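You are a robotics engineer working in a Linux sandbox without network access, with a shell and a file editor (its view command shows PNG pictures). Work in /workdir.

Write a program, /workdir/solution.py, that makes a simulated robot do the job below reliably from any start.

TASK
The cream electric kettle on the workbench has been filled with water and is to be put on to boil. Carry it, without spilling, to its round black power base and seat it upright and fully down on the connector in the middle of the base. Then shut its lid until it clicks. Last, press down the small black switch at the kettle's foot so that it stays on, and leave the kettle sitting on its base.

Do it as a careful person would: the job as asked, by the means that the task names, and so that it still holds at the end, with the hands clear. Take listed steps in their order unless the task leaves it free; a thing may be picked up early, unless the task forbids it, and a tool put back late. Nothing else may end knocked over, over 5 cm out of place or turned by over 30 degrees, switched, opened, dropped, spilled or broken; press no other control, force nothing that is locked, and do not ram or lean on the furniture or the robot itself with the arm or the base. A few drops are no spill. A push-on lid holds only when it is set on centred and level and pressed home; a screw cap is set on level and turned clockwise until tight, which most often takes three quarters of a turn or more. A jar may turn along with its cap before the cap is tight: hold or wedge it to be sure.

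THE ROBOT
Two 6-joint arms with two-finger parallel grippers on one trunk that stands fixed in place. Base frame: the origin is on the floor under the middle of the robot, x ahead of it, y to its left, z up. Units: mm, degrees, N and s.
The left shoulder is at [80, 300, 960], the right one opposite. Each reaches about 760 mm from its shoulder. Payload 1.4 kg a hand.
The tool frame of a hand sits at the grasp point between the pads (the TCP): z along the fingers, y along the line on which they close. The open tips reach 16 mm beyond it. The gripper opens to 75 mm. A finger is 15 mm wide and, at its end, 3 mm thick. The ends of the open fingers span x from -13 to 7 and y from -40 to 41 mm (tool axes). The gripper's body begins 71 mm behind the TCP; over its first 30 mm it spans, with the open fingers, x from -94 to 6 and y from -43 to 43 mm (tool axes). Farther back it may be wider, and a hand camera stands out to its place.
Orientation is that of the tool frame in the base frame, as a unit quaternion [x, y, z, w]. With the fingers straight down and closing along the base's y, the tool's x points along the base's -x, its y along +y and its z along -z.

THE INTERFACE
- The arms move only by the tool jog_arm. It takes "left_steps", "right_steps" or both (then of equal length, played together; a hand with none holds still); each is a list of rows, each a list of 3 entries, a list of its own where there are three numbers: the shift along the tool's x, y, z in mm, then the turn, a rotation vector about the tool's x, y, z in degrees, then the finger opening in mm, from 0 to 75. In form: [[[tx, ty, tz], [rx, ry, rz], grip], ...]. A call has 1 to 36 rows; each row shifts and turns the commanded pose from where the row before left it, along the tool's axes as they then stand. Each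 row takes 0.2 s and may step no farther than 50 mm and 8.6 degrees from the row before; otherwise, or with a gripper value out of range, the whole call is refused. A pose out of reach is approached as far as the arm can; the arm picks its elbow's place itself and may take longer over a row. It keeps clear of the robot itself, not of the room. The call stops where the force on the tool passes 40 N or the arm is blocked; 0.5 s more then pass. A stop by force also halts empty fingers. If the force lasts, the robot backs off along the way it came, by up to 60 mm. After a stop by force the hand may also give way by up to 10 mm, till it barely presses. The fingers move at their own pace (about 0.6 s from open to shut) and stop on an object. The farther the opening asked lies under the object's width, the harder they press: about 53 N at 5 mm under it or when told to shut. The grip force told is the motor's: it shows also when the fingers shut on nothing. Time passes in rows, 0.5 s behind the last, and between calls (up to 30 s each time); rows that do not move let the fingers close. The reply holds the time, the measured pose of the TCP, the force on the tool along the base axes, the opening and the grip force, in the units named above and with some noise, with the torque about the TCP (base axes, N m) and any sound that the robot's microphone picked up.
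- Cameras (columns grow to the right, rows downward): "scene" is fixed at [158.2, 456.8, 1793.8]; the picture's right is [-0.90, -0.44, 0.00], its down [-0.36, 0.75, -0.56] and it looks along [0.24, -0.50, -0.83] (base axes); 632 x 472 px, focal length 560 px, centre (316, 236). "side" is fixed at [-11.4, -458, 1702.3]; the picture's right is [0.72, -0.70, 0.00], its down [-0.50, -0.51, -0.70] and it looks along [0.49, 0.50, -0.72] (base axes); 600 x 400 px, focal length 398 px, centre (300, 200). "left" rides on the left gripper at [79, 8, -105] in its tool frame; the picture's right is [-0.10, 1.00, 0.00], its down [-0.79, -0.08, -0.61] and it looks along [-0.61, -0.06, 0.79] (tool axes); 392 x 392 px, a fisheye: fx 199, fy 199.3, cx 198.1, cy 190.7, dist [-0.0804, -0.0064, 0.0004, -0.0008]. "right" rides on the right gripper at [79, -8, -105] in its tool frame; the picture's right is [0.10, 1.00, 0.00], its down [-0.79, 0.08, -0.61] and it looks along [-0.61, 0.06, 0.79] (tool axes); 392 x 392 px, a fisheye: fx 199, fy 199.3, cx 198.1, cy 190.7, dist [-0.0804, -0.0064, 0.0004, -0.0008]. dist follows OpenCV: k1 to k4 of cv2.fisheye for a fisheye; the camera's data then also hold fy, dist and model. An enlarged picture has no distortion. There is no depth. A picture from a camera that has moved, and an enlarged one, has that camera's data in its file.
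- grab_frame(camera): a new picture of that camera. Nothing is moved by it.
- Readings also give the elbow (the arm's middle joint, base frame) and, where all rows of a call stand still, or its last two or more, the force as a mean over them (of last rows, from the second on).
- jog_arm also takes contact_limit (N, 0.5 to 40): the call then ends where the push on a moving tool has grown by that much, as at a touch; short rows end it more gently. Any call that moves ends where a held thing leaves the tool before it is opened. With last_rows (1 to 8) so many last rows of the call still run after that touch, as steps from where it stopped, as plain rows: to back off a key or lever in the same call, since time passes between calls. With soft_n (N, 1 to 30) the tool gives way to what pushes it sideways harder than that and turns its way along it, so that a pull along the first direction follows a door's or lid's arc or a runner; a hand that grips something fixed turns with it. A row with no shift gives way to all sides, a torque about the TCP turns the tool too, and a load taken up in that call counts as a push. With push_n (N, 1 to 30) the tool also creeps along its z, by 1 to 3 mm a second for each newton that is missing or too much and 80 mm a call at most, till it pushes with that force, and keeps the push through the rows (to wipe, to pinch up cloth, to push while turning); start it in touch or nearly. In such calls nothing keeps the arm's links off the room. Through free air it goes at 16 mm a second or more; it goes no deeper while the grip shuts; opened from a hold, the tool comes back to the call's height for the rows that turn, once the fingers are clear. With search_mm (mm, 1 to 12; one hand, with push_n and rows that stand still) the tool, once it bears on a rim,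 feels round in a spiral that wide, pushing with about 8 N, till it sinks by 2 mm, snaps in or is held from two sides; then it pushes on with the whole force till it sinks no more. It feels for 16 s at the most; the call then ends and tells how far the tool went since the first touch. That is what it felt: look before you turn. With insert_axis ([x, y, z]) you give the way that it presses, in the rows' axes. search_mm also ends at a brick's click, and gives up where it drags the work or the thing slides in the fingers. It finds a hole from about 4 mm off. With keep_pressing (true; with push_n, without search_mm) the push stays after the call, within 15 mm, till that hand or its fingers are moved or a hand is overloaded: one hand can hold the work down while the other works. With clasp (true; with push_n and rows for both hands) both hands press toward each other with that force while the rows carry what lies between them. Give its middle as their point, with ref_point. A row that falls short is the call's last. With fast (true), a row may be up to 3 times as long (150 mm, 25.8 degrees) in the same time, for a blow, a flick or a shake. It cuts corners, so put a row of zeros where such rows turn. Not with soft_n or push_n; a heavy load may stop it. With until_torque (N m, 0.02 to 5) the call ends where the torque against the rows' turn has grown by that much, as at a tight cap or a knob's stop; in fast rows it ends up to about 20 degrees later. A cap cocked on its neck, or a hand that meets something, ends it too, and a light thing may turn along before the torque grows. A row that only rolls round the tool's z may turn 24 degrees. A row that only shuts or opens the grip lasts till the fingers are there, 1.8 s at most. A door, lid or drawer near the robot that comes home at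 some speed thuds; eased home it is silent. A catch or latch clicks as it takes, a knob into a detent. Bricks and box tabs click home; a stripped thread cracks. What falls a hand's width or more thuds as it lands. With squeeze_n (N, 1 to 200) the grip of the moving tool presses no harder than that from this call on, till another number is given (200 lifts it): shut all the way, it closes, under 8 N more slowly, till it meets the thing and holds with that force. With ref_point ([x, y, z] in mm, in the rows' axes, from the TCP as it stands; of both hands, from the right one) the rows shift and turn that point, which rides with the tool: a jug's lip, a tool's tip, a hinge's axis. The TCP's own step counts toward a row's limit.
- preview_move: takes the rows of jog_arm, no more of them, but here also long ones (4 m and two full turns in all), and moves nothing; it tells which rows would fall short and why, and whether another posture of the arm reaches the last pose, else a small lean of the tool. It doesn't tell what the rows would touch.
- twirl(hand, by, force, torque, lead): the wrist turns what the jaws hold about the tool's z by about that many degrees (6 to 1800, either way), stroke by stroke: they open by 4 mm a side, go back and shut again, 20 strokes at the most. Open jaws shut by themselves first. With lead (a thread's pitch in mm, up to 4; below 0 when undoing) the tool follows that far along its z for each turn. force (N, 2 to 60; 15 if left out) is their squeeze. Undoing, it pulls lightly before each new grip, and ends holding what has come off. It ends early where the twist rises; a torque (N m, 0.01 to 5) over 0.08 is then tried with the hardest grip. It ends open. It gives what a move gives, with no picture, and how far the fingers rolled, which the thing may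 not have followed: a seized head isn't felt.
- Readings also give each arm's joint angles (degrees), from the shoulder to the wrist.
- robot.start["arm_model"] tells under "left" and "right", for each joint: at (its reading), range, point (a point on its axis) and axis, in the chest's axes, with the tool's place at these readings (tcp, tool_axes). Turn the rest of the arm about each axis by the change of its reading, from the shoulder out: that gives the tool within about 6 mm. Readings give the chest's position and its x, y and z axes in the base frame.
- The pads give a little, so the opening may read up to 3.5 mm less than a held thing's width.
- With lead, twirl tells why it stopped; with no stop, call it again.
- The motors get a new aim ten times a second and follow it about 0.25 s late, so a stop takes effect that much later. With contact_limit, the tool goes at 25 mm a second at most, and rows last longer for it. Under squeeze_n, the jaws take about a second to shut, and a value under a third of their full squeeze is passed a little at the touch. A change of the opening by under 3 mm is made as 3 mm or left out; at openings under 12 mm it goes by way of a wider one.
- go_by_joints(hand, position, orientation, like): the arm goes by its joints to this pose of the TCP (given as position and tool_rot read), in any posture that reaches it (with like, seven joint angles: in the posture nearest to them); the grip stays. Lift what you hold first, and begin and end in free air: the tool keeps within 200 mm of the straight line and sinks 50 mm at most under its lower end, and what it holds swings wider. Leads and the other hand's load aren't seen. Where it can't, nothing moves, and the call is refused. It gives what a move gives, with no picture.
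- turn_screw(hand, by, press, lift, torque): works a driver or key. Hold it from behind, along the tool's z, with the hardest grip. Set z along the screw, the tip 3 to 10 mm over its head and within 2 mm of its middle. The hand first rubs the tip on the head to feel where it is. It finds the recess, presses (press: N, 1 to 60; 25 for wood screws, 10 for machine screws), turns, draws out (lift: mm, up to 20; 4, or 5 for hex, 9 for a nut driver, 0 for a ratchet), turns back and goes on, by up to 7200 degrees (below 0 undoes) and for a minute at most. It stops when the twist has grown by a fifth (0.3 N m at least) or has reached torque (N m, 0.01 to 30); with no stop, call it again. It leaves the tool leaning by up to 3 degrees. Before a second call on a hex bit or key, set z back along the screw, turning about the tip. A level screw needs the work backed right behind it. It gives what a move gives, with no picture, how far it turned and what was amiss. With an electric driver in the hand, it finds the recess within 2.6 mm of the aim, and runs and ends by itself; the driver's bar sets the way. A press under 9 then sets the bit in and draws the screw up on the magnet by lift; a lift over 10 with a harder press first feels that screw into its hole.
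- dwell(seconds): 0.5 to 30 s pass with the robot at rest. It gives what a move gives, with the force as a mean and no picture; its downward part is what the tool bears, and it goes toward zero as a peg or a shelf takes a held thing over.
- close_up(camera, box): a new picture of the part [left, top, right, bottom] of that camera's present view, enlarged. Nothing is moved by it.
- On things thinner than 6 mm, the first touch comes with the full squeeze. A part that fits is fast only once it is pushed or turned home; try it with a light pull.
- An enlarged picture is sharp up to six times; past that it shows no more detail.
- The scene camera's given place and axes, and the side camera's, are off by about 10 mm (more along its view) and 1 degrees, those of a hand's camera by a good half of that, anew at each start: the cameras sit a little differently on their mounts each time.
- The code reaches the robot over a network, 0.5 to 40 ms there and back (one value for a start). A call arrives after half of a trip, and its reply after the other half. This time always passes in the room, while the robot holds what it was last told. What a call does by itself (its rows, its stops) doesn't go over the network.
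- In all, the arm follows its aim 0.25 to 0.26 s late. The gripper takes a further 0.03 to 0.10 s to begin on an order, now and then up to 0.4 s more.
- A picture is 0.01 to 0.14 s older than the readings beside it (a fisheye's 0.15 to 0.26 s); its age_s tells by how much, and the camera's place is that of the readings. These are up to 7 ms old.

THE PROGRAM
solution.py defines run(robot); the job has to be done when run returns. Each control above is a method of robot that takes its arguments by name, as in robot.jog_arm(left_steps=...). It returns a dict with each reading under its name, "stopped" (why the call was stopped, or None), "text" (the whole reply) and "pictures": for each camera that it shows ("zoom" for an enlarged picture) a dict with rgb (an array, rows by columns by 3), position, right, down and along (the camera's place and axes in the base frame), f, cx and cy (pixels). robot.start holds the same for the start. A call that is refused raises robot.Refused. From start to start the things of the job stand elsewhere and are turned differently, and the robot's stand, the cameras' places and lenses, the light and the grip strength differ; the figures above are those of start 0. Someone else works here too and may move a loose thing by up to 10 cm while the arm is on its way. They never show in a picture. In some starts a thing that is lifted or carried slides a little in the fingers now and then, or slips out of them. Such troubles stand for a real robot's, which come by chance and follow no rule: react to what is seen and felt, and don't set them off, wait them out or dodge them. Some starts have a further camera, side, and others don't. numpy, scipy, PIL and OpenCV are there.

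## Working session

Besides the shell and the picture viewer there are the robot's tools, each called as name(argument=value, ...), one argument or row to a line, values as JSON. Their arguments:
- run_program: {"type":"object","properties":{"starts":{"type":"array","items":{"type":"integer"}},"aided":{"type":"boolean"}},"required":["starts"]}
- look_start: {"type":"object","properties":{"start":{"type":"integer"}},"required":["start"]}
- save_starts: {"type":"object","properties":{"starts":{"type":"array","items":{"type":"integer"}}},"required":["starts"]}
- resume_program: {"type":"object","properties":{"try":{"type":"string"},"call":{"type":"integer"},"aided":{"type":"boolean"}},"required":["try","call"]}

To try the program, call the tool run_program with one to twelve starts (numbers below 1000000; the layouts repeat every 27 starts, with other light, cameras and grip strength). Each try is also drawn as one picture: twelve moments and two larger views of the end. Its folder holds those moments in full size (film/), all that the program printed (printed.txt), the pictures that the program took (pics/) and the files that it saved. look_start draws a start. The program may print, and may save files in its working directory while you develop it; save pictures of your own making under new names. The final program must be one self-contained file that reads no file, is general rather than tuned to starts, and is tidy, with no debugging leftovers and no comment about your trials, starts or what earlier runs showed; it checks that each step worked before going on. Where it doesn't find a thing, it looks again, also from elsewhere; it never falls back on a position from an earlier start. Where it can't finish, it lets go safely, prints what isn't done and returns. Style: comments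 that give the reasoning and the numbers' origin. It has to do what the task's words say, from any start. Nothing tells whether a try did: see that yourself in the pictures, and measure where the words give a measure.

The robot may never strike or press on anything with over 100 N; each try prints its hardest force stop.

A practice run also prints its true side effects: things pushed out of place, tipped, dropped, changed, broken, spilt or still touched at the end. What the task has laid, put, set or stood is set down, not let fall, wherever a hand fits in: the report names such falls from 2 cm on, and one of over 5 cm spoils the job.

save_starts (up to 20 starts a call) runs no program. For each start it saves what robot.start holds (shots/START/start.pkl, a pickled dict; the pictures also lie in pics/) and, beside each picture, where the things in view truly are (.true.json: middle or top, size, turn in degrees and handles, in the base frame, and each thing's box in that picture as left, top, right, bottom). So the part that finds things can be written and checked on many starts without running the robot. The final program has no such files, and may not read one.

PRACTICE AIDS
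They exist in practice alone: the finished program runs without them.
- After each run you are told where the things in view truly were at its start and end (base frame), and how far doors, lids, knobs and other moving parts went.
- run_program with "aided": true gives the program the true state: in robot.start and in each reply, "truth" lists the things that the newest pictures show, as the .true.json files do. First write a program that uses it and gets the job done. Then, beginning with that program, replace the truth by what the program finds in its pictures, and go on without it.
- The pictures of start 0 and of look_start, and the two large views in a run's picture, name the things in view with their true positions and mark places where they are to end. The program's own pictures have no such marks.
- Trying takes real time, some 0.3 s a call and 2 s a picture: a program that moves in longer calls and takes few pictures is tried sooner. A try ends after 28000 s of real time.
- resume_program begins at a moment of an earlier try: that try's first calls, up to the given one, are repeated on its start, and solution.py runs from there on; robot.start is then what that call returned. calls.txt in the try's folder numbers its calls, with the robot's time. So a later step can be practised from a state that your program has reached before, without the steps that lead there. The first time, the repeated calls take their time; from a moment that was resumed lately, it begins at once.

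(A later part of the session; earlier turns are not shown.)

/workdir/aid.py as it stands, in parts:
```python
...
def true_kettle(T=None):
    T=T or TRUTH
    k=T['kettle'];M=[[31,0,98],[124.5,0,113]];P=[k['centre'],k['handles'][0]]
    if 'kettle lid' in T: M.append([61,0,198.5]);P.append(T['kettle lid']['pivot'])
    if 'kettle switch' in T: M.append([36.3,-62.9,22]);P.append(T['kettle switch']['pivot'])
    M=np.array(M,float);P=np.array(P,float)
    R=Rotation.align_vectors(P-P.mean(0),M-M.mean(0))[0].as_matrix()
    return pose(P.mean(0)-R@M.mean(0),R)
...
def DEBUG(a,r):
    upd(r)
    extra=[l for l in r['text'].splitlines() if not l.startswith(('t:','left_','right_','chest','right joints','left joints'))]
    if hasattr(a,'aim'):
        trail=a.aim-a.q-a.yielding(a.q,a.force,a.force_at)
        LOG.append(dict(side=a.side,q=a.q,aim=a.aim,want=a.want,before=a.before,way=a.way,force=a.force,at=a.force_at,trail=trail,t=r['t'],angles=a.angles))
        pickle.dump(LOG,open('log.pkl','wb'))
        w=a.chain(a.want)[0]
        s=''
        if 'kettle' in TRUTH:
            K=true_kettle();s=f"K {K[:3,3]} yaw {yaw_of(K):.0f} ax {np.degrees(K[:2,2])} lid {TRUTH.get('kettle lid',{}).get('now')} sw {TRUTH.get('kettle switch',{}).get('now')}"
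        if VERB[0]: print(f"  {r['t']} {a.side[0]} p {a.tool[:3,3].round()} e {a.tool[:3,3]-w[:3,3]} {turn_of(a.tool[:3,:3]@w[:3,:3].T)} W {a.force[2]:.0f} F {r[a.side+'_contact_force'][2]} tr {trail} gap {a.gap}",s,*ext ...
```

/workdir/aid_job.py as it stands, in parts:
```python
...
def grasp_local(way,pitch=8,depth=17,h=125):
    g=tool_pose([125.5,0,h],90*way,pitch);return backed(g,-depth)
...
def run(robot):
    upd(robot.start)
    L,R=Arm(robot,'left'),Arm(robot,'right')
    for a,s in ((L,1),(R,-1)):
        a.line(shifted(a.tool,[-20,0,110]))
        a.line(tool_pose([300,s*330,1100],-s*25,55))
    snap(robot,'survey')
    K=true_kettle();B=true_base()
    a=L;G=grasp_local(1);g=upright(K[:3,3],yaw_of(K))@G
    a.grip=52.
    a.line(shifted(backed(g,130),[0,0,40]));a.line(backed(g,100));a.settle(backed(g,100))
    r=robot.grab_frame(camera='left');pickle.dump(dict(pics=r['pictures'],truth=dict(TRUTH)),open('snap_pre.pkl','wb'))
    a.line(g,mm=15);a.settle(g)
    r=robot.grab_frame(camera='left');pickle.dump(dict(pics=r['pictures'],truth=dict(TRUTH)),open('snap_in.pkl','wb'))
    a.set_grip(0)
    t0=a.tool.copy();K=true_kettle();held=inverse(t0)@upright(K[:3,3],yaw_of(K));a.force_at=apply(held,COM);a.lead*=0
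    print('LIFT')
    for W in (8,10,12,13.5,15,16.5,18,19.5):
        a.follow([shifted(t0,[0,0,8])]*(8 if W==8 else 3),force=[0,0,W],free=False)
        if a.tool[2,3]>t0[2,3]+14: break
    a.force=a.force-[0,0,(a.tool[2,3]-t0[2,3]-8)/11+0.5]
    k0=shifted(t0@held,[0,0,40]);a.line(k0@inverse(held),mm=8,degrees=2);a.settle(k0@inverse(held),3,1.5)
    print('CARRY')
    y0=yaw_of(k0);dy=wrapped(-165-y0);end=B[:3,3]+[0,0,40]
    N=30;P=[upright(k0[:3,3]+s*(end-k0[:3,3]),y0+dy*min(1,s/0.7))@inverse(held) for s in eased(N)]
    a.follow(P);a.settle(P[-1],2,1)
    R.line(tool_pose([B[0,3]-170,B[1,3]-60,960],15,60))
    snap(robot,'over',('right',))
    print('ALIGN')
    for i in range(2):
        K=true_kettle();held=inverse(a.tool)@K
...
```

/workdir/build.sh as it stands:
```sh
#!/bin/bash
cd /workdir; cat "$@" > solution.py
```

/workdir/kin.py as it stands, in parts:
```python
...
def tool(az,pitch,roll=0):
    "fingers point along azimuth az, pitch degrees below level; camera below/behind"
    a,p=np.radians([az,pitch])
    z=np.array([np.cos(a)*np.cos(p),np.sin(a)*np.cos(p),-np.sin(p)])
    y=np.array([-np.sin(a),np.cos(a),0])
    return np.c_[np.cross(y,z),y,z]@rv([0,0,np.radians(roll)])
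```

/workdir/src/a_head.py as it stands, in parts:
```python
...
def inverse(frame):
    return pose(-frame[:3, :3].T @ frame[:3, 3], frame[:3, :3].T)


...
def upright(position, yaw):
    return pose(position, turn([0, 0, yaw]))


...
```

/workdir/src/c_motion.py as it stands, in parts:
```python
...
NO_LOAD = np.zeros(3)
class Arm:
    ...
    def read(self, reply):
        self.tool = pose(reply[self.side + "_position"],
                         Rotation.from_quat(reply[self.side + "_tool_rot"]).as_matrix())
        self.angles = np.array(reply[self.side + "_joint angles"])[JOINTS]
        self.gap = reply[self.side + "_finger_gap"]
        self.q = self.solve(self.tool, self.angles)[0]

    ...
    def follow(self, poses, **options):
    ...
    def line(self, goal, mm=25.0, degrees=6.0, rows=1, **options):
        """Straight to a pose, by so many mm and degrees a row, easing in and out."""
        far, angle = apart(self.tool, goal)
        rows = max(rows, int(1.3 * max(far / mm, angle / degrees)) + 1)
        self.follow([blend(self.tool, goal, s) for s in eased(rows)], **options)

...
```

run_program(
  starts=[0],
  aided=true,
)

```text
start 0: the program crashed; ended at 64 s after 46 calls; force stops 0; side effects: kettle is still touched; picture: runs/009_start0/film.png
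truly, at the start (base frame, mm): kettle middle [517.0, 62.0, 961.0], turned -84.0 degrees; kettle base top [588.0, -180.0, 879.0], turned -169.0 degrees; kettle lid middle [520.0, 40.0, 1119.0], turned to 81.9 degrees (shut 0.0, open 82.0); kettle switch middle [423.0, 27.0, 885.0], turned to -0.0 degrees (shut 0.0, open 14.0); plastic sheet middle [427.0, 295.0, 864.0], turned -84.0 degrees; blister mould middle [411.0, 439.0, 866.0], turned -84.0 degrees; vacuum former power switch middle [564.0, 400.0, 904.0], turned to -12.0 degrees (shut -12.0, open 12.0); scenery drawer middle [518.0, 224.0, 727.0], slid to 0.0 (shut 0.0, open 330.0); vacuum former middle [685.0, 322.0, 909.0], turned -84.0 degrees; radio volume knob middle [531.0, -491.0, 918.0], turned to 0.0 degrees (shut 0.0, open 270.0); filament spool middle [404.0, 604.0, 895.0], turned 126.0 degrees; radio middle [576.0, -433.0, 959.0], turned -84.0 degrees; kettle base middle [588.0, -180.0, 874.0], turned 11.0 degrees; tea drawer middle [574.0, -303.0, 727.0], slid to 0.0 (shut 0.0, open 330.0); vacuum former lid middle [697.0, 324.0, 975.0], turned to -0.0 degrees (shut 0.0, open 100.0); radio tuning knob middle [535.0, -537.0, 918.0], turned to 0.0 degrees (shut 0.0, open 270.0)
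truly, at the end (base frame, mm): kettle middle [559.0, -176.0, 981.0], turned -164.0 degrees; kettle base top [589.0, -170.0, 879.0], turned -172.0 degrees; kettle lid middle [543.0, -188.0, 1139.0], turned to 81.8 degrees (shut 0.0, open 82.0); kettle switch middle [506.0, -87.0, 910.0], turned to 0.0 degrees (shut 0.0, open 14.0); kettle base middle [589.0, -170.0, 874.0], turned 8.0 degrees; radio middle [576.0, -433.0, 959.0], turned -84.0 degrees; battery charger volts knob middle [720.0, -335.0, 941.0], turned to 0.0 degrees (shut 0.0, open 270.0); radio volume knob middle [531.0, -491.0, 918.0], turned to 0.0 degrees (shut 0.0, open 270.0); battery charger power button middle [726.0, -330.0, 893.0], slid to -0.0 (shut 0.0, open 2.0); tea drawer middle [574.0, -303.0, 727.0], slid to 0.0 (shut 0.0, open 330.0); radio tuning knob middle [535.0, -537.0, 918.0], turned to 0.0 degrees (shut 0.0, open 270.0); battery charger amps knob middle [729.0, -420.0, 941.0], turned to 0.0 degrees (shut 0.0, open 270.0); battery charger middle [814.0, -368.0, 948.0], turned -84.0 degrees
truly, parts that move: kettle lid turns from 0 (shut) to 82 (open) degrees: 81.9 at the start, 81.8 to 82 on the way, 81.8 at the end; kettle switch turns from 0 (shut) to 14 (open) degrees: -0 at the start, -0 to -0 on the way, 0 at the end; vacuum former power switch turns from -12 (shut) to 12 (open) degrees: -12 at the start, -12 to -12 on the way, -12 at the end; scenery drawer slides from 0 (shut) to 330 (open) mm: 0 at the start, 0 to 0 on the way, 0 at the end; radio volume knob turns from 0 (shut) to 270 (open) degrees: 0 at the start, 0 to 0 on the way, 0 at the end; tea drawer slides from 0 (shut) to 330 (open) mm: 0 at the start, 0 to 0 on the way, 0 at the end; vacuum former lid turns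 from 0 (shut) to 100 (open) degrees: -0 at the start, -0 to -0 on the way, -0 at the end; radio tuning knob turns from 0 (shut) to 270 (open) degrees: 0 at the start, 0 to 0 on the way, 0 at the end
short by 5.0 mm and 1.0 degrees)
  58.0 l p [ 472. -216. 1022.] e [20.7 20.2 -8.1] [1.8 0.1 3.4] W 18 F -15.8 tr [11.6  6.9 -6.9  0.2 -7.5 12.5] gap 21.1 K [ 594.4 -158.3  883.3] yaw -163 ax [ 0.6 -1.7] lid 81.8 sw 0.0 left hand out of reach, approached as far as the arm can: row 2 (row 2: the arm would meet the other arm; short by 5.0 mm and 1.0 degrees)
  59.5 l p [ 470. -218. 1024.] e [ 8.1 11.5 -8.1] [1.5 1.7 1.9] W 18 F -19.9 tr [12.6  7.4 -8.1 -1.9 -8.5 12. ] gap 21.1 K [ 591.5 -158.5  883.5] yaw -162 ax [ 1.6 -1.4] lid 81.8 sw 0.0
  60.9 l p [ 471. -222. 1027.] e [ 8.5  8.  -4.8] [1.1 1.  1.9] W 18 F -17.5 tr [13.4  7.6 -8.4 -3.6 -9.7 11.3] gap 21.1 K [ 593.5 -161.9  885.8] yaw -163 ax [ 1.3 -1.2] lid 81.8 sw 0.0
  62.2 l p [ 470. -224. 1027.] e [ 7.6  5.5 -5.1] [1.  0.6 1.6] W 18 F -19.1 tr [ 14.    7.4  -8.3  -5.2 -10.8  11.7] gap 21.1 K [ 594.5 -165.3  886.8] yaw -163 ax [ 0.8 -1.1] lid 81.8 sw 0.0
  63.9 l p [ 464. -220. 1014.] e [  1.4   9.4 -18.5] [3.9 4.6 2.7] W 18 F -4.2 tr [ 14.2   5.5  -7.1 -12.  -13.5  10.3] gap 21.1 K [ 585.2 -163.7  882.6] yaw -164 ax [ 1.8 -2.2] lid 81.8 sw 0.0 stops so far: 1 stopped in row 3 (left hand): the arm was blocked (hand on the other arm); the commanded pose is now the measured one
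Traceback (most recent call last):
  File "solution.py", line 301, in run
    goal=upright(B[:3,3]+[0,0,30],-165)@inverse(held);a.line(goal,mm=8,degrees=2);a.settle(goal,1.5,0.7)
                                                                                  ~~~~~~~~^^^^^^^^^^^^^^
  File "solution.py", line 220, in settle
    self.line(goal, mm=8, degrees=2)
    ~~~~~~~~~^^^^^^^^^^^^^^^^^^^^^^^
  File "solution.py", line 213, in line
    self.follow([blend(self.tool, goal, s) for s in eased(rows)], **options)
    ~~~~~~~~~~~^^^^^^^^^^^^^^^^^^^^^^^^^^^^^^^^^^^^^^^^^^^^^^^^^^^^^^^^^^^^^
  File "solution.py", line 207, in follow
    self.track(path, **options)
    ~~~~~~~~~~^^^^^^^^^^^^^^^^^
  File "solution.py", line 192, in track
    self.send(commands)
    ~~~~~~~~~^^^^^^^^^^
  File "solution.py", line 174, in send
    raise Setback(f"{self.side} arm {reply['stopped']}")
<run_path>.Setback: left arm stopped in row 3 (left hand): the arm was blocked (hand on the other arm); the commanded pose is now the measured one
```

```bash
cd /workdir; cut -c1-215 runs/009_start0/printed.txt | head -36
```

```text
  2.0 l p [378. 303. 996.] e [-0.5  0.4  1.4] [-0.  -0.1 -0. ] W 0 F -1.5 tr [ 0.1 -0.6 -0.6  0.3  0.   0.1] gap 74.9 K [513.7  92.9 862.9] yaw -84 ax [-0. -0.] lid 81.9 sw -0.0
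  4.7 l p [ 299.  330. 1099.] e [-1.4  0.5 -1. ] [0.1 0.  0.1] W 0 F 3.6 tr [-0.1 -0.3  0.3  0.4 -0.4 -0.2] gap 74.9 K [513.7  92.9 862.9] yaw -84 ax [-0. -0.] lid 81.9 sw -0.0
  6.7 r p [ 286. -303.  995.] e [-0.5 -0.1  0.9] [ 0.1 -0.2 -0.1] W 0 F -2.4 tr [ 0.1 -0.5 -0.8  0.5  0.1 -0. ] gap 74.9 K [513.7  92.9 862.9] yaw -84 ax [-0. -0.] lid 81.9 sw -0.0
  9.4 r p [ 300. -330. 1102.] e [-0.4  0.1  1.6] [ 0.1 -0.1 -0. ] W 0 F -1.2 tr [-0.1 -0.5 -0.4  0.2 -0.1 -0.3] gap 74.9 K [513.7  92.9 862.9] yaw -84 ax [-0. -0.] lid 81.9 sw -0.0
  14.5 l p [ 416.  -45. 1043.] e [ 0.2 -0.8 -0.6] [-0.1  0.2 -0.3] W 0 F -0.6 tr [ 0.3  0.8 -0.6 -0.7  0.8 -0.4] gap 51.9 K [513.7  92.9 862.9] yaw -84 ax [-0. -0.] lid 81.9 sw -0.0
  15.8 l p [ 445.  -42. 1000.] e [-0.  -0.8  0.4] [-0.3  0.  -0.1] W 0 F 1.9 tr [-0.1  0.8  0.4 -1.  -0.2 -0.8] gap 51.9 K [513.7  92.9 862.9] yaw -84 ax [-0. -0.] lid 81.9 sw -0.0
  18.4 l p [539. -34. 983.] e [-5.2 -3.8 -2.5] [ 0.8  0.3 -0.1] W 0 F -0.4 tr [-0.9  0.7 -0.6 -0.1 -0.9 -0.5] gap 51.9 K [513.9  91.5 862.9] yaw -83 ax [ 0.2 -0. ] lid 81.8 sw 0.0
  19.5 l p [542. -35. 985.] e [-1.9 -4.6 -0.6] [-0.3  0.  -0.8] W 0 F -2.0 tr [-1.3 -0.4 -0.6 -0.8 -0.4  0.1] gap 51.9 K [515.2  91.  863.1] yaw -82 ax [ 0.  -0.2] lid 81.8 sw 0.0
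  20.4 l p [544. -32. 984.] e [-0.2 -1.5 -1.3] [-0.   0.3 -0.6] W 0 F -2.5 tr [-1.3 -0.3 -0.6 -0.3  0.7 -0.7] gap 51.9 K [516.5  90.2 862.9] yaw -81 ax [ 0. -0.] lid 81.8 sw 0.0
  21.4 l p [544. -31. 984.] e [ 0.2 -0.6 -1.2] [ 0.1  0.2 -0.2] W 0 F -1.5 tr [-1.3 -0.4 -0.4 -1.1  0.9 -0.7] gap 51.9 K [516.   90.  862.9] yaw -80 ax [-0. -0.] lid 81.8 sw 0.0
  22.9 l p [548. -35. 983.] e [ 3.7 -4.5 -2.9] [-4.1 -0.4 -0.3] W 0 F -0.9 tr [-0.9 -0.8 -0.5  0.   2.  -4.4] gap 21.1 K [516.7  95.1 868.7] yaw -80 ax [ 0.4 -4.4] lid 82.0 sw 0.0
LIFT
  25.3 l p [548. -34. 986.] e [ 0.   0.2 -4.5] [-1.1 -0.1  0.6] W 8 F -6.5 tr [-0.  -0.4 -0.4  0.7 -0.4 -1.3] gap 21.1 K [515.7  94.4 867.3] yaw -79 ax [ 0.5 -3.3] lid 82.0 sw 0.0
  26.6 l p [548. -35. 986.] e [ 0.  -0.2 -4.2] [-0.9 -0.   0.3] W 10 F -9.1 tr [-0.  -0.4 -0.4  0.6 -0.2 -1.1] gap 21.1 K [516.1  94.4 867.4] yaw -80 ax [ 0.8 -3.6] lid 82.0 sw 0.0
  27.9 l p [548. -35. 987.] e [ 0.2 -0.3 -3.6] [-0.6 -0.   0.1] W 12 F -10.8 tr [ 0.  -0.3 -0.3  0.6 -0.  -0.7] gap 21.1 K [516.1  94.9 868.2] yaw -80 ax [ 0.9 -4. ] lid 82.0 sw -0.0
  29.3 l p [547. -34. 987.] e [-0.2  0.2 -4.1] [0.4 0.2 0. ] W 14 F -12.1 tr [-0.  -0.4 -0.2  0.2 -0.2  0.2] gap 21.1 K [515.6  97.  869.1] yaw -80 ax [ 1.2 -4.8] lid 82.0 sw 0.0
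  30.6 l p [547. -33. 987.] e [-0.4  1.9 -4. ] [ 1.9  0.4 -0.3] W 15 F -12.4 tr [ 0.  -0.2 -0.4  0.  -0.   1.9] gap 21.1 K [515.1 101.7 873. ] yaw -80 ax [ 1.5 -6.6] lid 82.0 sw -0.0
  32.0 l p [547. -33. 988.] e [-0.2  1.9 -2.9] [ 2.3  0.2 -0.2] W 16 F -14.6 tr [-0.  -0.3 -0.3  0.3 -0.2  2.7] gap 21.1 K [516.8 102.3 874.5] yaw -80 ax [ 1.2 -6.8] lid 82.0 sw 0.0
  33.3 l p [549. -32. 994.] e [1.3 2.1 3.8] [ 2.4 -0.5 -0.3] W 18 F -15.5 tr [0.1 0.  0.1 0.8 0.2 3.6] gap 21.1 K [518.8 101.7 880.4] yaw -80 ax [ 0.5 -6.9] lid 82.0 sw -0.0
  34.6 l p [ 550.  -32. 1002.] e [ 1.9  3.  11.8] [ 2.8 -1.3  0.2] W 20 F -16.0 tr [-0.   0.3  0.5  1.3 -0.   5. ] gap 21.1 K [520.8 103.9 888.8] yaw -80 ax [-0.2 -7.3] lid 82.0 sw -0.0
  36.2 l p [ 550.  -31. 1036.] e [ 2.4  3.3 13.7] [ 2.4 -1.6  0.6] W 18 F -15.5 tr [-0.  -0.1  0.2  1.1 -0.4  4.8] gap 21.1 K [521.5 102.7 921.7] yaw -79 ax [-0.8 -6.8] lid 82.0 sw 0.0
  37.5 l p [ 549.  -33. 1030.] e [1.  1.2 7. ] [-1.  -0.8  0.8] W 18 F -13.6 tr [ 0.   1.   1.4  1.4 -0.9  4.3] gap 21.1 K [516.6  94.9 908.6] yaw -79 ax [ 0.2 -3.5] lid 82.0 sw 0.0
  38.8 l p [ 547.  -33. 1025.] e [-0.4  1.8  2.3] [ 0.  -0.2  0.3] W 18 F -14.3 tr [ 0.   1.3  1.1  1.5 -1.1  4. ] gap 21.1 K [516.4  97.1 906.1] yaw -80 ax [ 0.8 -4.4] lid 82.0 sw 0.0
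CARRY
  45.5 l p [ 471. -219. 1066.] e [ 9.4  2.3 49.1] [-6.1 -6.2  0.7] W 18 F -15.5 tr [0.2 3.7 0.6 9.3 0.2 5.1] gap 21.1 K [ 602.7 -177.3  935.9] yaw -164 ax [-4.7  4. ] lid 82.0 sw -0.0
  48.0 l p [ 462. -222. 1019.] e [ 1.1 -0.3  1.7] [-0.1 -0.4 -0. ] W 18 F -14.9 tr [ 0.2  3.6  1.   9.3 -0.   4.3] gap 21.1 K [ 582.5 -167.4  881.8] yaw -165 ax [ 1.5 -2.2] lid 81.8 sw 0.0
  49.0 l p [ 463. -222. 1021.] e [ 1.4 -0.4  3.7] [-0.3 -0.4 -0. ] W 18 F -10.8 tr [0.3 1.2 2.3 7.9 0.  5.2] gap 21.1 K [ 582.9 -167.9  882.8] yaw -165 ax [ 1.3 -2. ] lid 81.8 sw 0.0
  49.9 l p [ 462. -222. 1021.] e [ 1.1 -0.8  3.6] [-0.2 -0.4  0.3] W 18 F -12.1 tr [ 0.1  1.3  2.7  7.8 -0.2  5.4] gap 21.1 K [ 582.3 -168.1  882.3] yaw -164 ax [ 1.3 -2.1] lid 81.8 sw 0.0
  50.9 l p [ 460. -223. 1020.] e [-0.8 -1.6  3.2] [-0.4 -0.5 -0.2] W 18 F -13.0 tr [ 0.1  1.3  3.   8.4 -0.8  5.5] gap 21.1 K [ 581.3 -169.7  882. ] yaw -165 ax [ 1.3 -1.9] lid 81.8 sw 0.0
  53.4 r p [ 407. -246.  974.] e [-11.2  -6.   13.9] [ 0.5 -0.   1.2] W 0 F 3.1 tr [ 1.5  3.7 -0.2 -3.6  2.   2.2] gap 74.9 K [ 594.  -158.1  883.5] yaw -163 ax [ 0.7 -1.9] lid 81.8 sw 0.0 right hand out of reach, a
ALIGN
  54.2 l p [ 473. -215. 1021.] e [21.5 21.2 -9.6] [1.9 0.  3.1] W 18 F -13.7 tr [ 2.6  4.2 -0.5  6.7 -1.9  7. ] gap 21.1 K [ 594.4 -158.1  883.6] yaw -163 ax [ 0.6 -1.9] lid 81.8 sw 0.0 left hand out of reach, appro
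  55.2 l p [ 472. -216. 1020.] e [21.4 21.  -9.7] [2.  0.  3.3] W 18 F -13.8 tr [ 4.9  4.8 -2.1  4.9 -3.2  8.6] gap 21.1 K [ 594.4 -158.1  883.6] yaw -163 ax [ 0.6 -1.9] lid 81.8 sw 0.0 left hand out of reach, appro
  56.1 l p [ 472. -216. 1021.] e [21.3 20.7 -9.2] [ 1.8 -0.   3.3] W 18 F -14.6 tr [ 7.2  5.4 -3.7  3.5 -4.5 10. ] gap 21.1 K [ 594.4 -158.3  883.3] yaw -163 ax [ 0.6 -1.7] lid 81.8 sw 0.0 left hand out of reach, ap
  57.1 l p [ 472. -216. 1022.] e [21.  20.7 -8.2] [1.8 0.  3.4] W 18 F -15.0 tr [ 9.4  6.1 -5.3  1.8 -6.  11.3] gap 21.1 K [ 594.4 -158.3  883.3] yaw -163 ax [ 0.6 -1.7] lid 81.8 sw 0.0 left hand out of reach, appro
  58.0 l p [ 472. -216. 1022.] e [20.7 20.2 -8.1] [1.8 0.1 3.4] W 18 F -15.8 tr [11.6  6.9 -6.9  0.2 -7.5 12.5] gap 21.1 K [ 594.4 -158.3  883.3] yaw -163 ax [ 0.6 -1.7] lid 81.8 sw 0.0 left hand out of reach, appro
```

```bash
cd /workdir; python3 - <<'E'
s=open('aid.py').read()
s=s.replace("t=r['t'],angles=a.angles))","t=r['t'],angles=a.angles,tool=a.tool,K=true_kettle(),gap=a.gap,F=r[a.side+'_contact_force'],T=r[a.side+'_ft_torque']))")
open('aid.py','w').write(s)
s=open('aid_job.py').read()
s=s[:s.index("    print('CARRY')")].replace("G=grasp_local(1)","G=grasp_local(1,5,17,110)").replace("[0,0,40]);a.line(k0","[0,0,70]);a.line(k0").replace("a.force=a.force-[0,0,(a.tool[2,3]-t0[2,3]-8)/11+0.5]","a.force=np.array([0,0,14.])")
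s+='''    print('CAL');pickle.dump(robot.start['arm_model'],open('model.pkl','wb'))
    z=k0[2,3]
    for x,y,yaw in ((520,60,-90),(520,60,-120),(520,60,-165),(480,-60,-165),(560,-140,-165),(600,-170,-165),(560,-100,-130),(600,20,-100),(520,60,-90)):
        for dz in (20,0,20):
            a.line(upright([x,y,z+dz],yaw)@inverse(held),mm=15,degrees=4)
    a.line(t0,mm=8,degrees=2);a.lead*=0
    a.follow([a.tool]*8,force=NO_LOAD,free=False)
'''
open('cal_job.py','w').write(s)
E
./build.sh src/a_head.py src/c_motion.py aid.py cal_job.py; echo "VERB[0]=0" >> solution.py
```

```text
(no output)
```

run_program(
  starts=[0,23,9],
  aided=true,
)

```text
start 0: the program ran to its end; ended at 89 s after 55 calls; force stops 0; side effects: kettle is still touched; picture: runs/010_start0/film.png
truly, at the start (base frame, mm): kettle middle [517.0, 62.0, 961.0], turned -84.0 degrees; kettle base top [588.0, -180.0, 879.0], turned -169.0 degrees; kettle lid middle [520.0, 40.0, 1119.0], turned to 81.9 degrees (shut 0.0, open 82.0); kettle switch middle [423.0, 27.0, 885.0], turned to -0.0 degrees (shut 0.0, open 14.0); plastic sheet middle [427.0, 295.0, 864.0], turned -84.0 degrees; blister mould middle [411.0, 439.0, 866.0], turned -84.0 degrees; vacuum former power switch middle [564.0, 400.0, 904.0], turned to -12.0 degrees (shut -12.0, open 12.0); scenery drawer middle [518.0, 224.0, 727.0], slid to 0.0 (shut 0.0, open 330.0); vacuum former middle [685.0, 322.0, 909.0], turned -84.0 degrees; radio volume knob middle [531.0, -491.0, 918.0], turned to 0.0 degrees (shut 0.0, open 270.0); filament spool middle [404.0, 604.0, 895.0], turned 126.0 degrees; radio middle [576.0, -433.0, 959.0], turned -84.0 degrees; kettle base middle [588.0, -180.0, 874.0], turned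 11.0 degrees; tea drawer middle [574.0, -303.0, 727.0], slid to 0.0 (shut 0.0, open 330.0); vacuum former lid middle [697.0, 324.0, 975.0], turned to -0.0 degrees (shut 0.0, open 100.0); radio tuning knob middle [535.0, -537.0, 918.0], turned to 0.0 degrees (shut 0.0, open 270.0)
truly, at the end (base frame, mm): kettle middle [516.0, 54.0, 965.0], turned -88.0 degrees; kettle base top [588.0, -180.0, 879.0], turned -169.0 degrees; kettle lid middle [529.0, 28.0, 1122.0], turned to 81.9 degrees (shut 0.0, open 82.0); kettle switch middle [416.0, 28.0, 895.0], turned to 0.0 degrees (shut 0.0, open 14.0); kettle base middle [588.0, -180.0, 874.0], turned 11.0 degrees; vacuum former vacuum key middle [581.0, 251.0, 905.0], slid to -0.0 (shut 0.0, open 3.0); radio middle [576.0, -433.0, 959.0], turned -84.0 degrees; radio volume knob middle [531.0, -491.0, 918.0], turned to 0.0 degrees (shut 0.0, open 270.0); battery charger volts knob middle [720.0, -335.0, 941.0], turned to 0.0 degrees (shut 0.0, open 270.0); battery charger power button middle [726.0, -330.0, 893.0], slid to -0.0 (shut 0.0, open 2.0); scenery drawer middle [518.0, 224.0, 727.0], slid to 0.0 (shut 0.0, open 330.0); tea drawer middle [574.0, -303.0, 727.0], slid to 0.0 (shut 0.0, open 330.0); radio tuning knob middle [535.0, -537.0, 918.0], turned to 0.0 degrees (shut 0.0, open 270.0); plastic sheet middle [427.0, 295.0, 864.0], turned -84.0 degrees; vacuum former middle [685.0, 322.0, 909.0], turned -84.0 degrees; vacuum former lid middle [697.0, 324.0, 975.0], turned to -0.0 degrees (shut 0.0, open 100.0)
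truly, parts that move: kettle lid turns from 0 (shut) to 82 (open) degrees: 81.9 at the start, 81.8 to 82 on the way, 81.9 at the end; kettle switch turns from 0 (shut) to 14 (open) degrees: -0 at the start, -0 to -0 on the way, 0 at the end; vacuum former power switch turns from -12 (shut) to 12 (open) degrees: -12 at the start, -12 to -12 on the way, -12 at the end; scenery drawer slides from 0 (shut) to 330 (open) mm: 0 at the start, 0 to 0 on the way, 0 at the end; radio volume knob turns from 0 (shut) to 270 (open) degrees: 0 at the start, 0 to 0 on the way, 0 at the end; tea drawer slides from 0 (shut) to 330 (open) mm: 0 at the start, 0 to 0 on the way, 0 at the end; vacuum former lid turns from 0 (shut) to 100 (open) degrees: -0 at the start, -0 to -0 on the way, -0 at the end; radio tuning knob turns from 0 (shut) to 270 (open) degrees: 0 at the start, 0 to 0 on the way, 0 at the end
LIFT
CAL

start 23: the program ran to its end; ended at 93 s after 58 calls; force stops 0; side effects: kettle is still touched; picture: runs/010_start23/film.png
truly, at the start (base frame, mm): kettle middle [547.0, 44.0, 961.0], turned -87.0 degrees; kettle base top [613.0, -208.0, 880.0], turned -171.0 degrees; kettle lid middle [548.0, 22.0, 1120.0], turned to 81.9 degrees (shut 0.0, open 82.0); kettle switch middle [452.0, 14.0, 886.0], turned to -0.0 degrees (shut 0.0, open 14.0); plastic sheet middle [468.0, 281.0, 865.0], turned -87.0 degrees; blister mould middle [459.0, 426.0, 867.0], turned -87.0 degrees; vacuum former power switch middle [610.0, 379.0, 905.0], turned to -12.0 degrees (shut -12.0, open 12.0); kettle base middle [613.0, -208.0, 875.0], turned 9.0 degrees; scenery drawer middle [556.0, 206.0, 728.0], slid to 0.0 (shut 0.0, open 330.0); tea drawer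 middle [587.0, -323.0, 728.0], slid to 0.0 (shut 0.0, open 330.0); radio middle [583.0, -454.0, 960.0], turned -87.0 degrees; radio volume knob middle [535.0, -509.0, 919.0], turned to 0.0 degrees (shut 0.0, open 270.0); radio tuning knob middle [537.0, -555.0, 919.0], turned to 0.0 degrees (shut 0.0, open 270.0); filament spool middle [459.0, 591.0, 896.0], turned 123.0 degrees; vacuum former middle [727.0, 296.0, 910.0], turned -87.0 degrees; battery charger volts knob middle [731.0, -362.0, 942.0], turned to 0.0 degrees (shut 0.0, open 270.0)
truly, at the end (base frame, mm): kettle middle [548.0, 42.0, 964.0], turned -88.0 degrees; kettle base top [613.0, -208.0, 880.0], turned -171.0 degrees; kettle lid middle [555.0, 22.0, 1123.0], turned to 81.8 degrees (shut 0.0, open 82.0); kettle switch middle [450.0, 14.0, 892.0], turned to 0.0 degrees (shut 0.0, open 14.0); kettle base middle [613.0, -208.0, 875.0], turned 9.0 degrees; vacuum former vacuum key middle [619.0, 230.0, 905.0], slid to -0.0 (shut 0.0, open 3.0); radio middle [583.0, -454.0, 960.0], turned -87.0 degrees; radio volume knob middle [535.0, -509.0, 919.0], turned to 0.0 degrees (shut 0.0, open 270.0); battery charger volts knob middle [731.0, -362.0, 942.0], turned to 0.0 degrees (shut 0.0, open 270.0); scenery drawer middle [556.0, 206.0, 728.0], slid to 0.0 (shut 0.0, open 330.0); battery charger power button middle [737.0, -358.0, 894.0], slid to -0.0 (shut 0.0, open 2.0); tea drawer middle [587.0, -323.0, 728.0], slid to 0.0 (shut 0.0, open 330.0); plastic sheet middle [468.0, 281.0, 865.0], turned -87.0 degrees; radio tuning knob middle [537.0, -555.0, 919.0], turned to 0.0 degrees (shut 0.0, open 270.0); vacuum former middle [727.0, 296.0, 910.0], turned -87.0 degrees; vacuum former lid middle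 [739.0, 297.0, 976.0], turned to -0.0 degrees (shut 0.0, open 100.0)
truly, parts that move: kettle lid turns from 0 (shut) to 82 (open) degrees: 81.9 at the start, 81.8 to 81.9 on the way, 81.8 at the end; kettle switch turns from 0 (shut) to 14 (open) degrees: -0 at the start, -0 to -0 on the way, 0 at the end; vacuum former power switch turns from -12 (shut) to 12 (open) degrees: -12 at the start, -12 to -12 on the way, -12 at the end; scenery drawer slides from 0 (shut) to 330 (open) mm: 0 at the start, 0 to 0 on the way, 0 at the end; tea drawer slides from 0 (shut) to 330 (open) mm: 0 at the start, 0 to 0 on the way, 0 at the end; radio volume knob turns from 0 (shut) to 270 (open) degrees: 0 at the start, 0 to 0 on the way, 0 at the end; radio tuning knob turns from 0 (shut) to 270 (open) degrees: 0 at the start, 0 to 0 on the way, 0 at the end; battery charger volts knob turns from 0 (shut) to 270 (open) degrees: 0 at the start, 0 to 0 on the way, 0 at the end
LIFT
CAL

start 9: the program crashed; ended at 80 s after 49 calls; force stops 1, the hardest at 40 N; side effects: kettle tipped; spilled 497 ml or g; kettle base was pushed out of place; kettle is still touched; something was spilt; picture: runs/010_start9/film.png
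truly, at the start (base frame, mm): kettle middle [562.0, 42.0, 967.0], turned -93.0 degrees; kettle base top [586.0, -195.0, 885.0], turned 172.0 degrees; kettle lid middle [561.0, 20.0, 1125.0], turned to 81.9 degrees (shut 0.0, open 82.0); kettle switch middle [464.0, 22.0, 891.0], turned to -0.0 degrees (shut 0.0, open 14.0); plastic sheet middle [508.0, 286.0, 870.0], turned -93.0 degrees; blister mould middle [514.0, 431.0, 872.0], turned -93.0 degrees; scenery drawer middle [588.0, 202.0, 733.0], slid to 0.0 (shut 0.0, open 330.0); vacuum former power switch middle [660.0, 369.0, 910.0], turned to -12.0 degrees (shut -12.0, open 12.0); radio volume knob middle [492.0, -506.0, 924.0], turned to 0.0 degrees (shut 0.0, open 270.0); radio middle [546.0, -457.0, 965.0], turned -93.0 degrees; tea drawer middle [564.0, -327.0, 733.0], slid to 0.0 (shut 0.0, open 330.0); kettle base middle [586.0, -195.0, 880.0], turned -8.0 degrees; radio tuning knob middle [490.0, -553.0, 924.0], turned to 0.0 degrees (shut 0.0, open 270.0); filament spool middle [532.0, 595.0, 901.0], turned 117.0 degrees; vacuum former middle [768.0, 274.0, 915.0], turned -93.0 degrees; vacuum former lid middle [780.0, 274.0, 981.0], turned to -0.0 degrees (shut 0.0, open 100.0)
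truly, at the end (base frame, mm): kettle middle [607.0, -71.0, 955.0], turned 111.0 degrees; kettle base top [632.0, -227.0, 885.0], turned 163.0 degrees; kettle lid middle [709.0, -58.0, 927.0], turned to 2.9 degrees (shut 0.0, open 82.0); kettle switch middle [496.0, -80.0, 888.0], turned to 14.0 degrees (shut 0.0, open 14.0); vacuum former vacuum key middle [653.0, 219.0, 911.0], slid to -0.0 (shut 0.0, open 3.0); kettle base middle [632.0, -227.0, 880.0], turned -17.0 degrees; vacuum former lid middle [780.0, 274.0, 981.0], turned to -0.0 degrees (shut 0.0, open 100.0); vacuum former middle [768.0, 274.0, 915.0], turned -93.0 degrees; scenery drawer middle [588.0, 202.0, 733.0], slid to 0.0 (shut 0.0, open 330.0); radio volume knob middle [506.0, -494.0, 924.0], turned to 0.0 degrees (shut 0.0, open 270.0); plastic sheet middle [508.0, 286.0, 870.0], turned -93.0 degrees; radio tuning knob middle [494.0, -539.0, 924.0], turned to 0.0 degrees (shut 0.0, open 270.0); radio middle [570.0, -458.0, 965.0], turned -106.0 degrees; vacuum former cord middle [948.0, 157.0, 881.0]; battery charger volts knob middle [703.0, -381.0, 947.0], turned to 0.0 degrees (shut 0.0, open 270.0); battery charger power button middle [709.0, -377.0, 899.0], slid to -0.0 (shut 0.0, open 2.0)
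truly, parts that move: kettle lid turns from 0 (shut) to 82 (open) degrees: 81.9 at the start, 2.8 to 81.9 on the way, 2.9 at the end; kettle switch turns from 0 (shut) to 14 (open) degrees: -0 at the start, -0 to 14 on the way, 14 at the end; scenery drawer slides from 0 (shut) to 330 (open) mm: 0 at the start, 0 to 0 on the way, 0 at the end; vacuum former power switch turns from -12 (shut) to 12 (open) degrees: -12 at the start, -12 to -12 on the way, -12 at the end; radio volume knob turns from 0 (shut) to 270 (open) degrees: 0 at the start, 0 to 0 on the way, 0 at the end; tea drawer slides from 0 (shut) to 330 (open) mm: 0 at the start, 0 to 0 on the way, 0 at the end; radio tuning knob turns from 0 (shut) to 270 (open) degrees: 0 at the start, 0 to 0 on the way, 0 at the end; vacuum former lid turns from 0 (shut) to 100 (open) degrees: -0 at the start, -0 to -0 on the way, -0 at the end
LIFT
CAL
Traceback (most recent call last):
  File "solution.py", line 296, in run
    a.line(upright([x,y,z+dz],yaw)@inverse(held),mm=15,degrees=4)
    ~~~~~~^^^^^^^^^^^^^^^^^^^^^^^^^^^^^^^^^^^^^^^^^^^^^^^^^^^^^^^
  File "solution.py", line 213, in line
    self.follow([blend(self.tool, goal, s) for s in eased(rows)], **options)
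    ~~~~~~~~~~~^^^^^^^^^^^^^^^^^^^^^^^^^^^^^^^^^^^^^^^^^^^^^^^^^^^^^^^^^^^^^
  File "solution.py", line 207, in follow
    self.track(path, **options)
    ~~~~~~~~~~^^^^^^^^^^^^^^^^^
  File "solution.py", line 192, in track
    self.send(commands)
    ~~~~~~~~~^^^^^^^^^^
  File "solution.py", line 174, in send
    raise Setback(f"{self.side} arm {reply['stopped']}")
<run_path>.Setback: left arm stopped in row 4 (left hand): the force on the tool passed its limit at 40 N (the readings are from after the stop); the commanded pose is now the measured one
```

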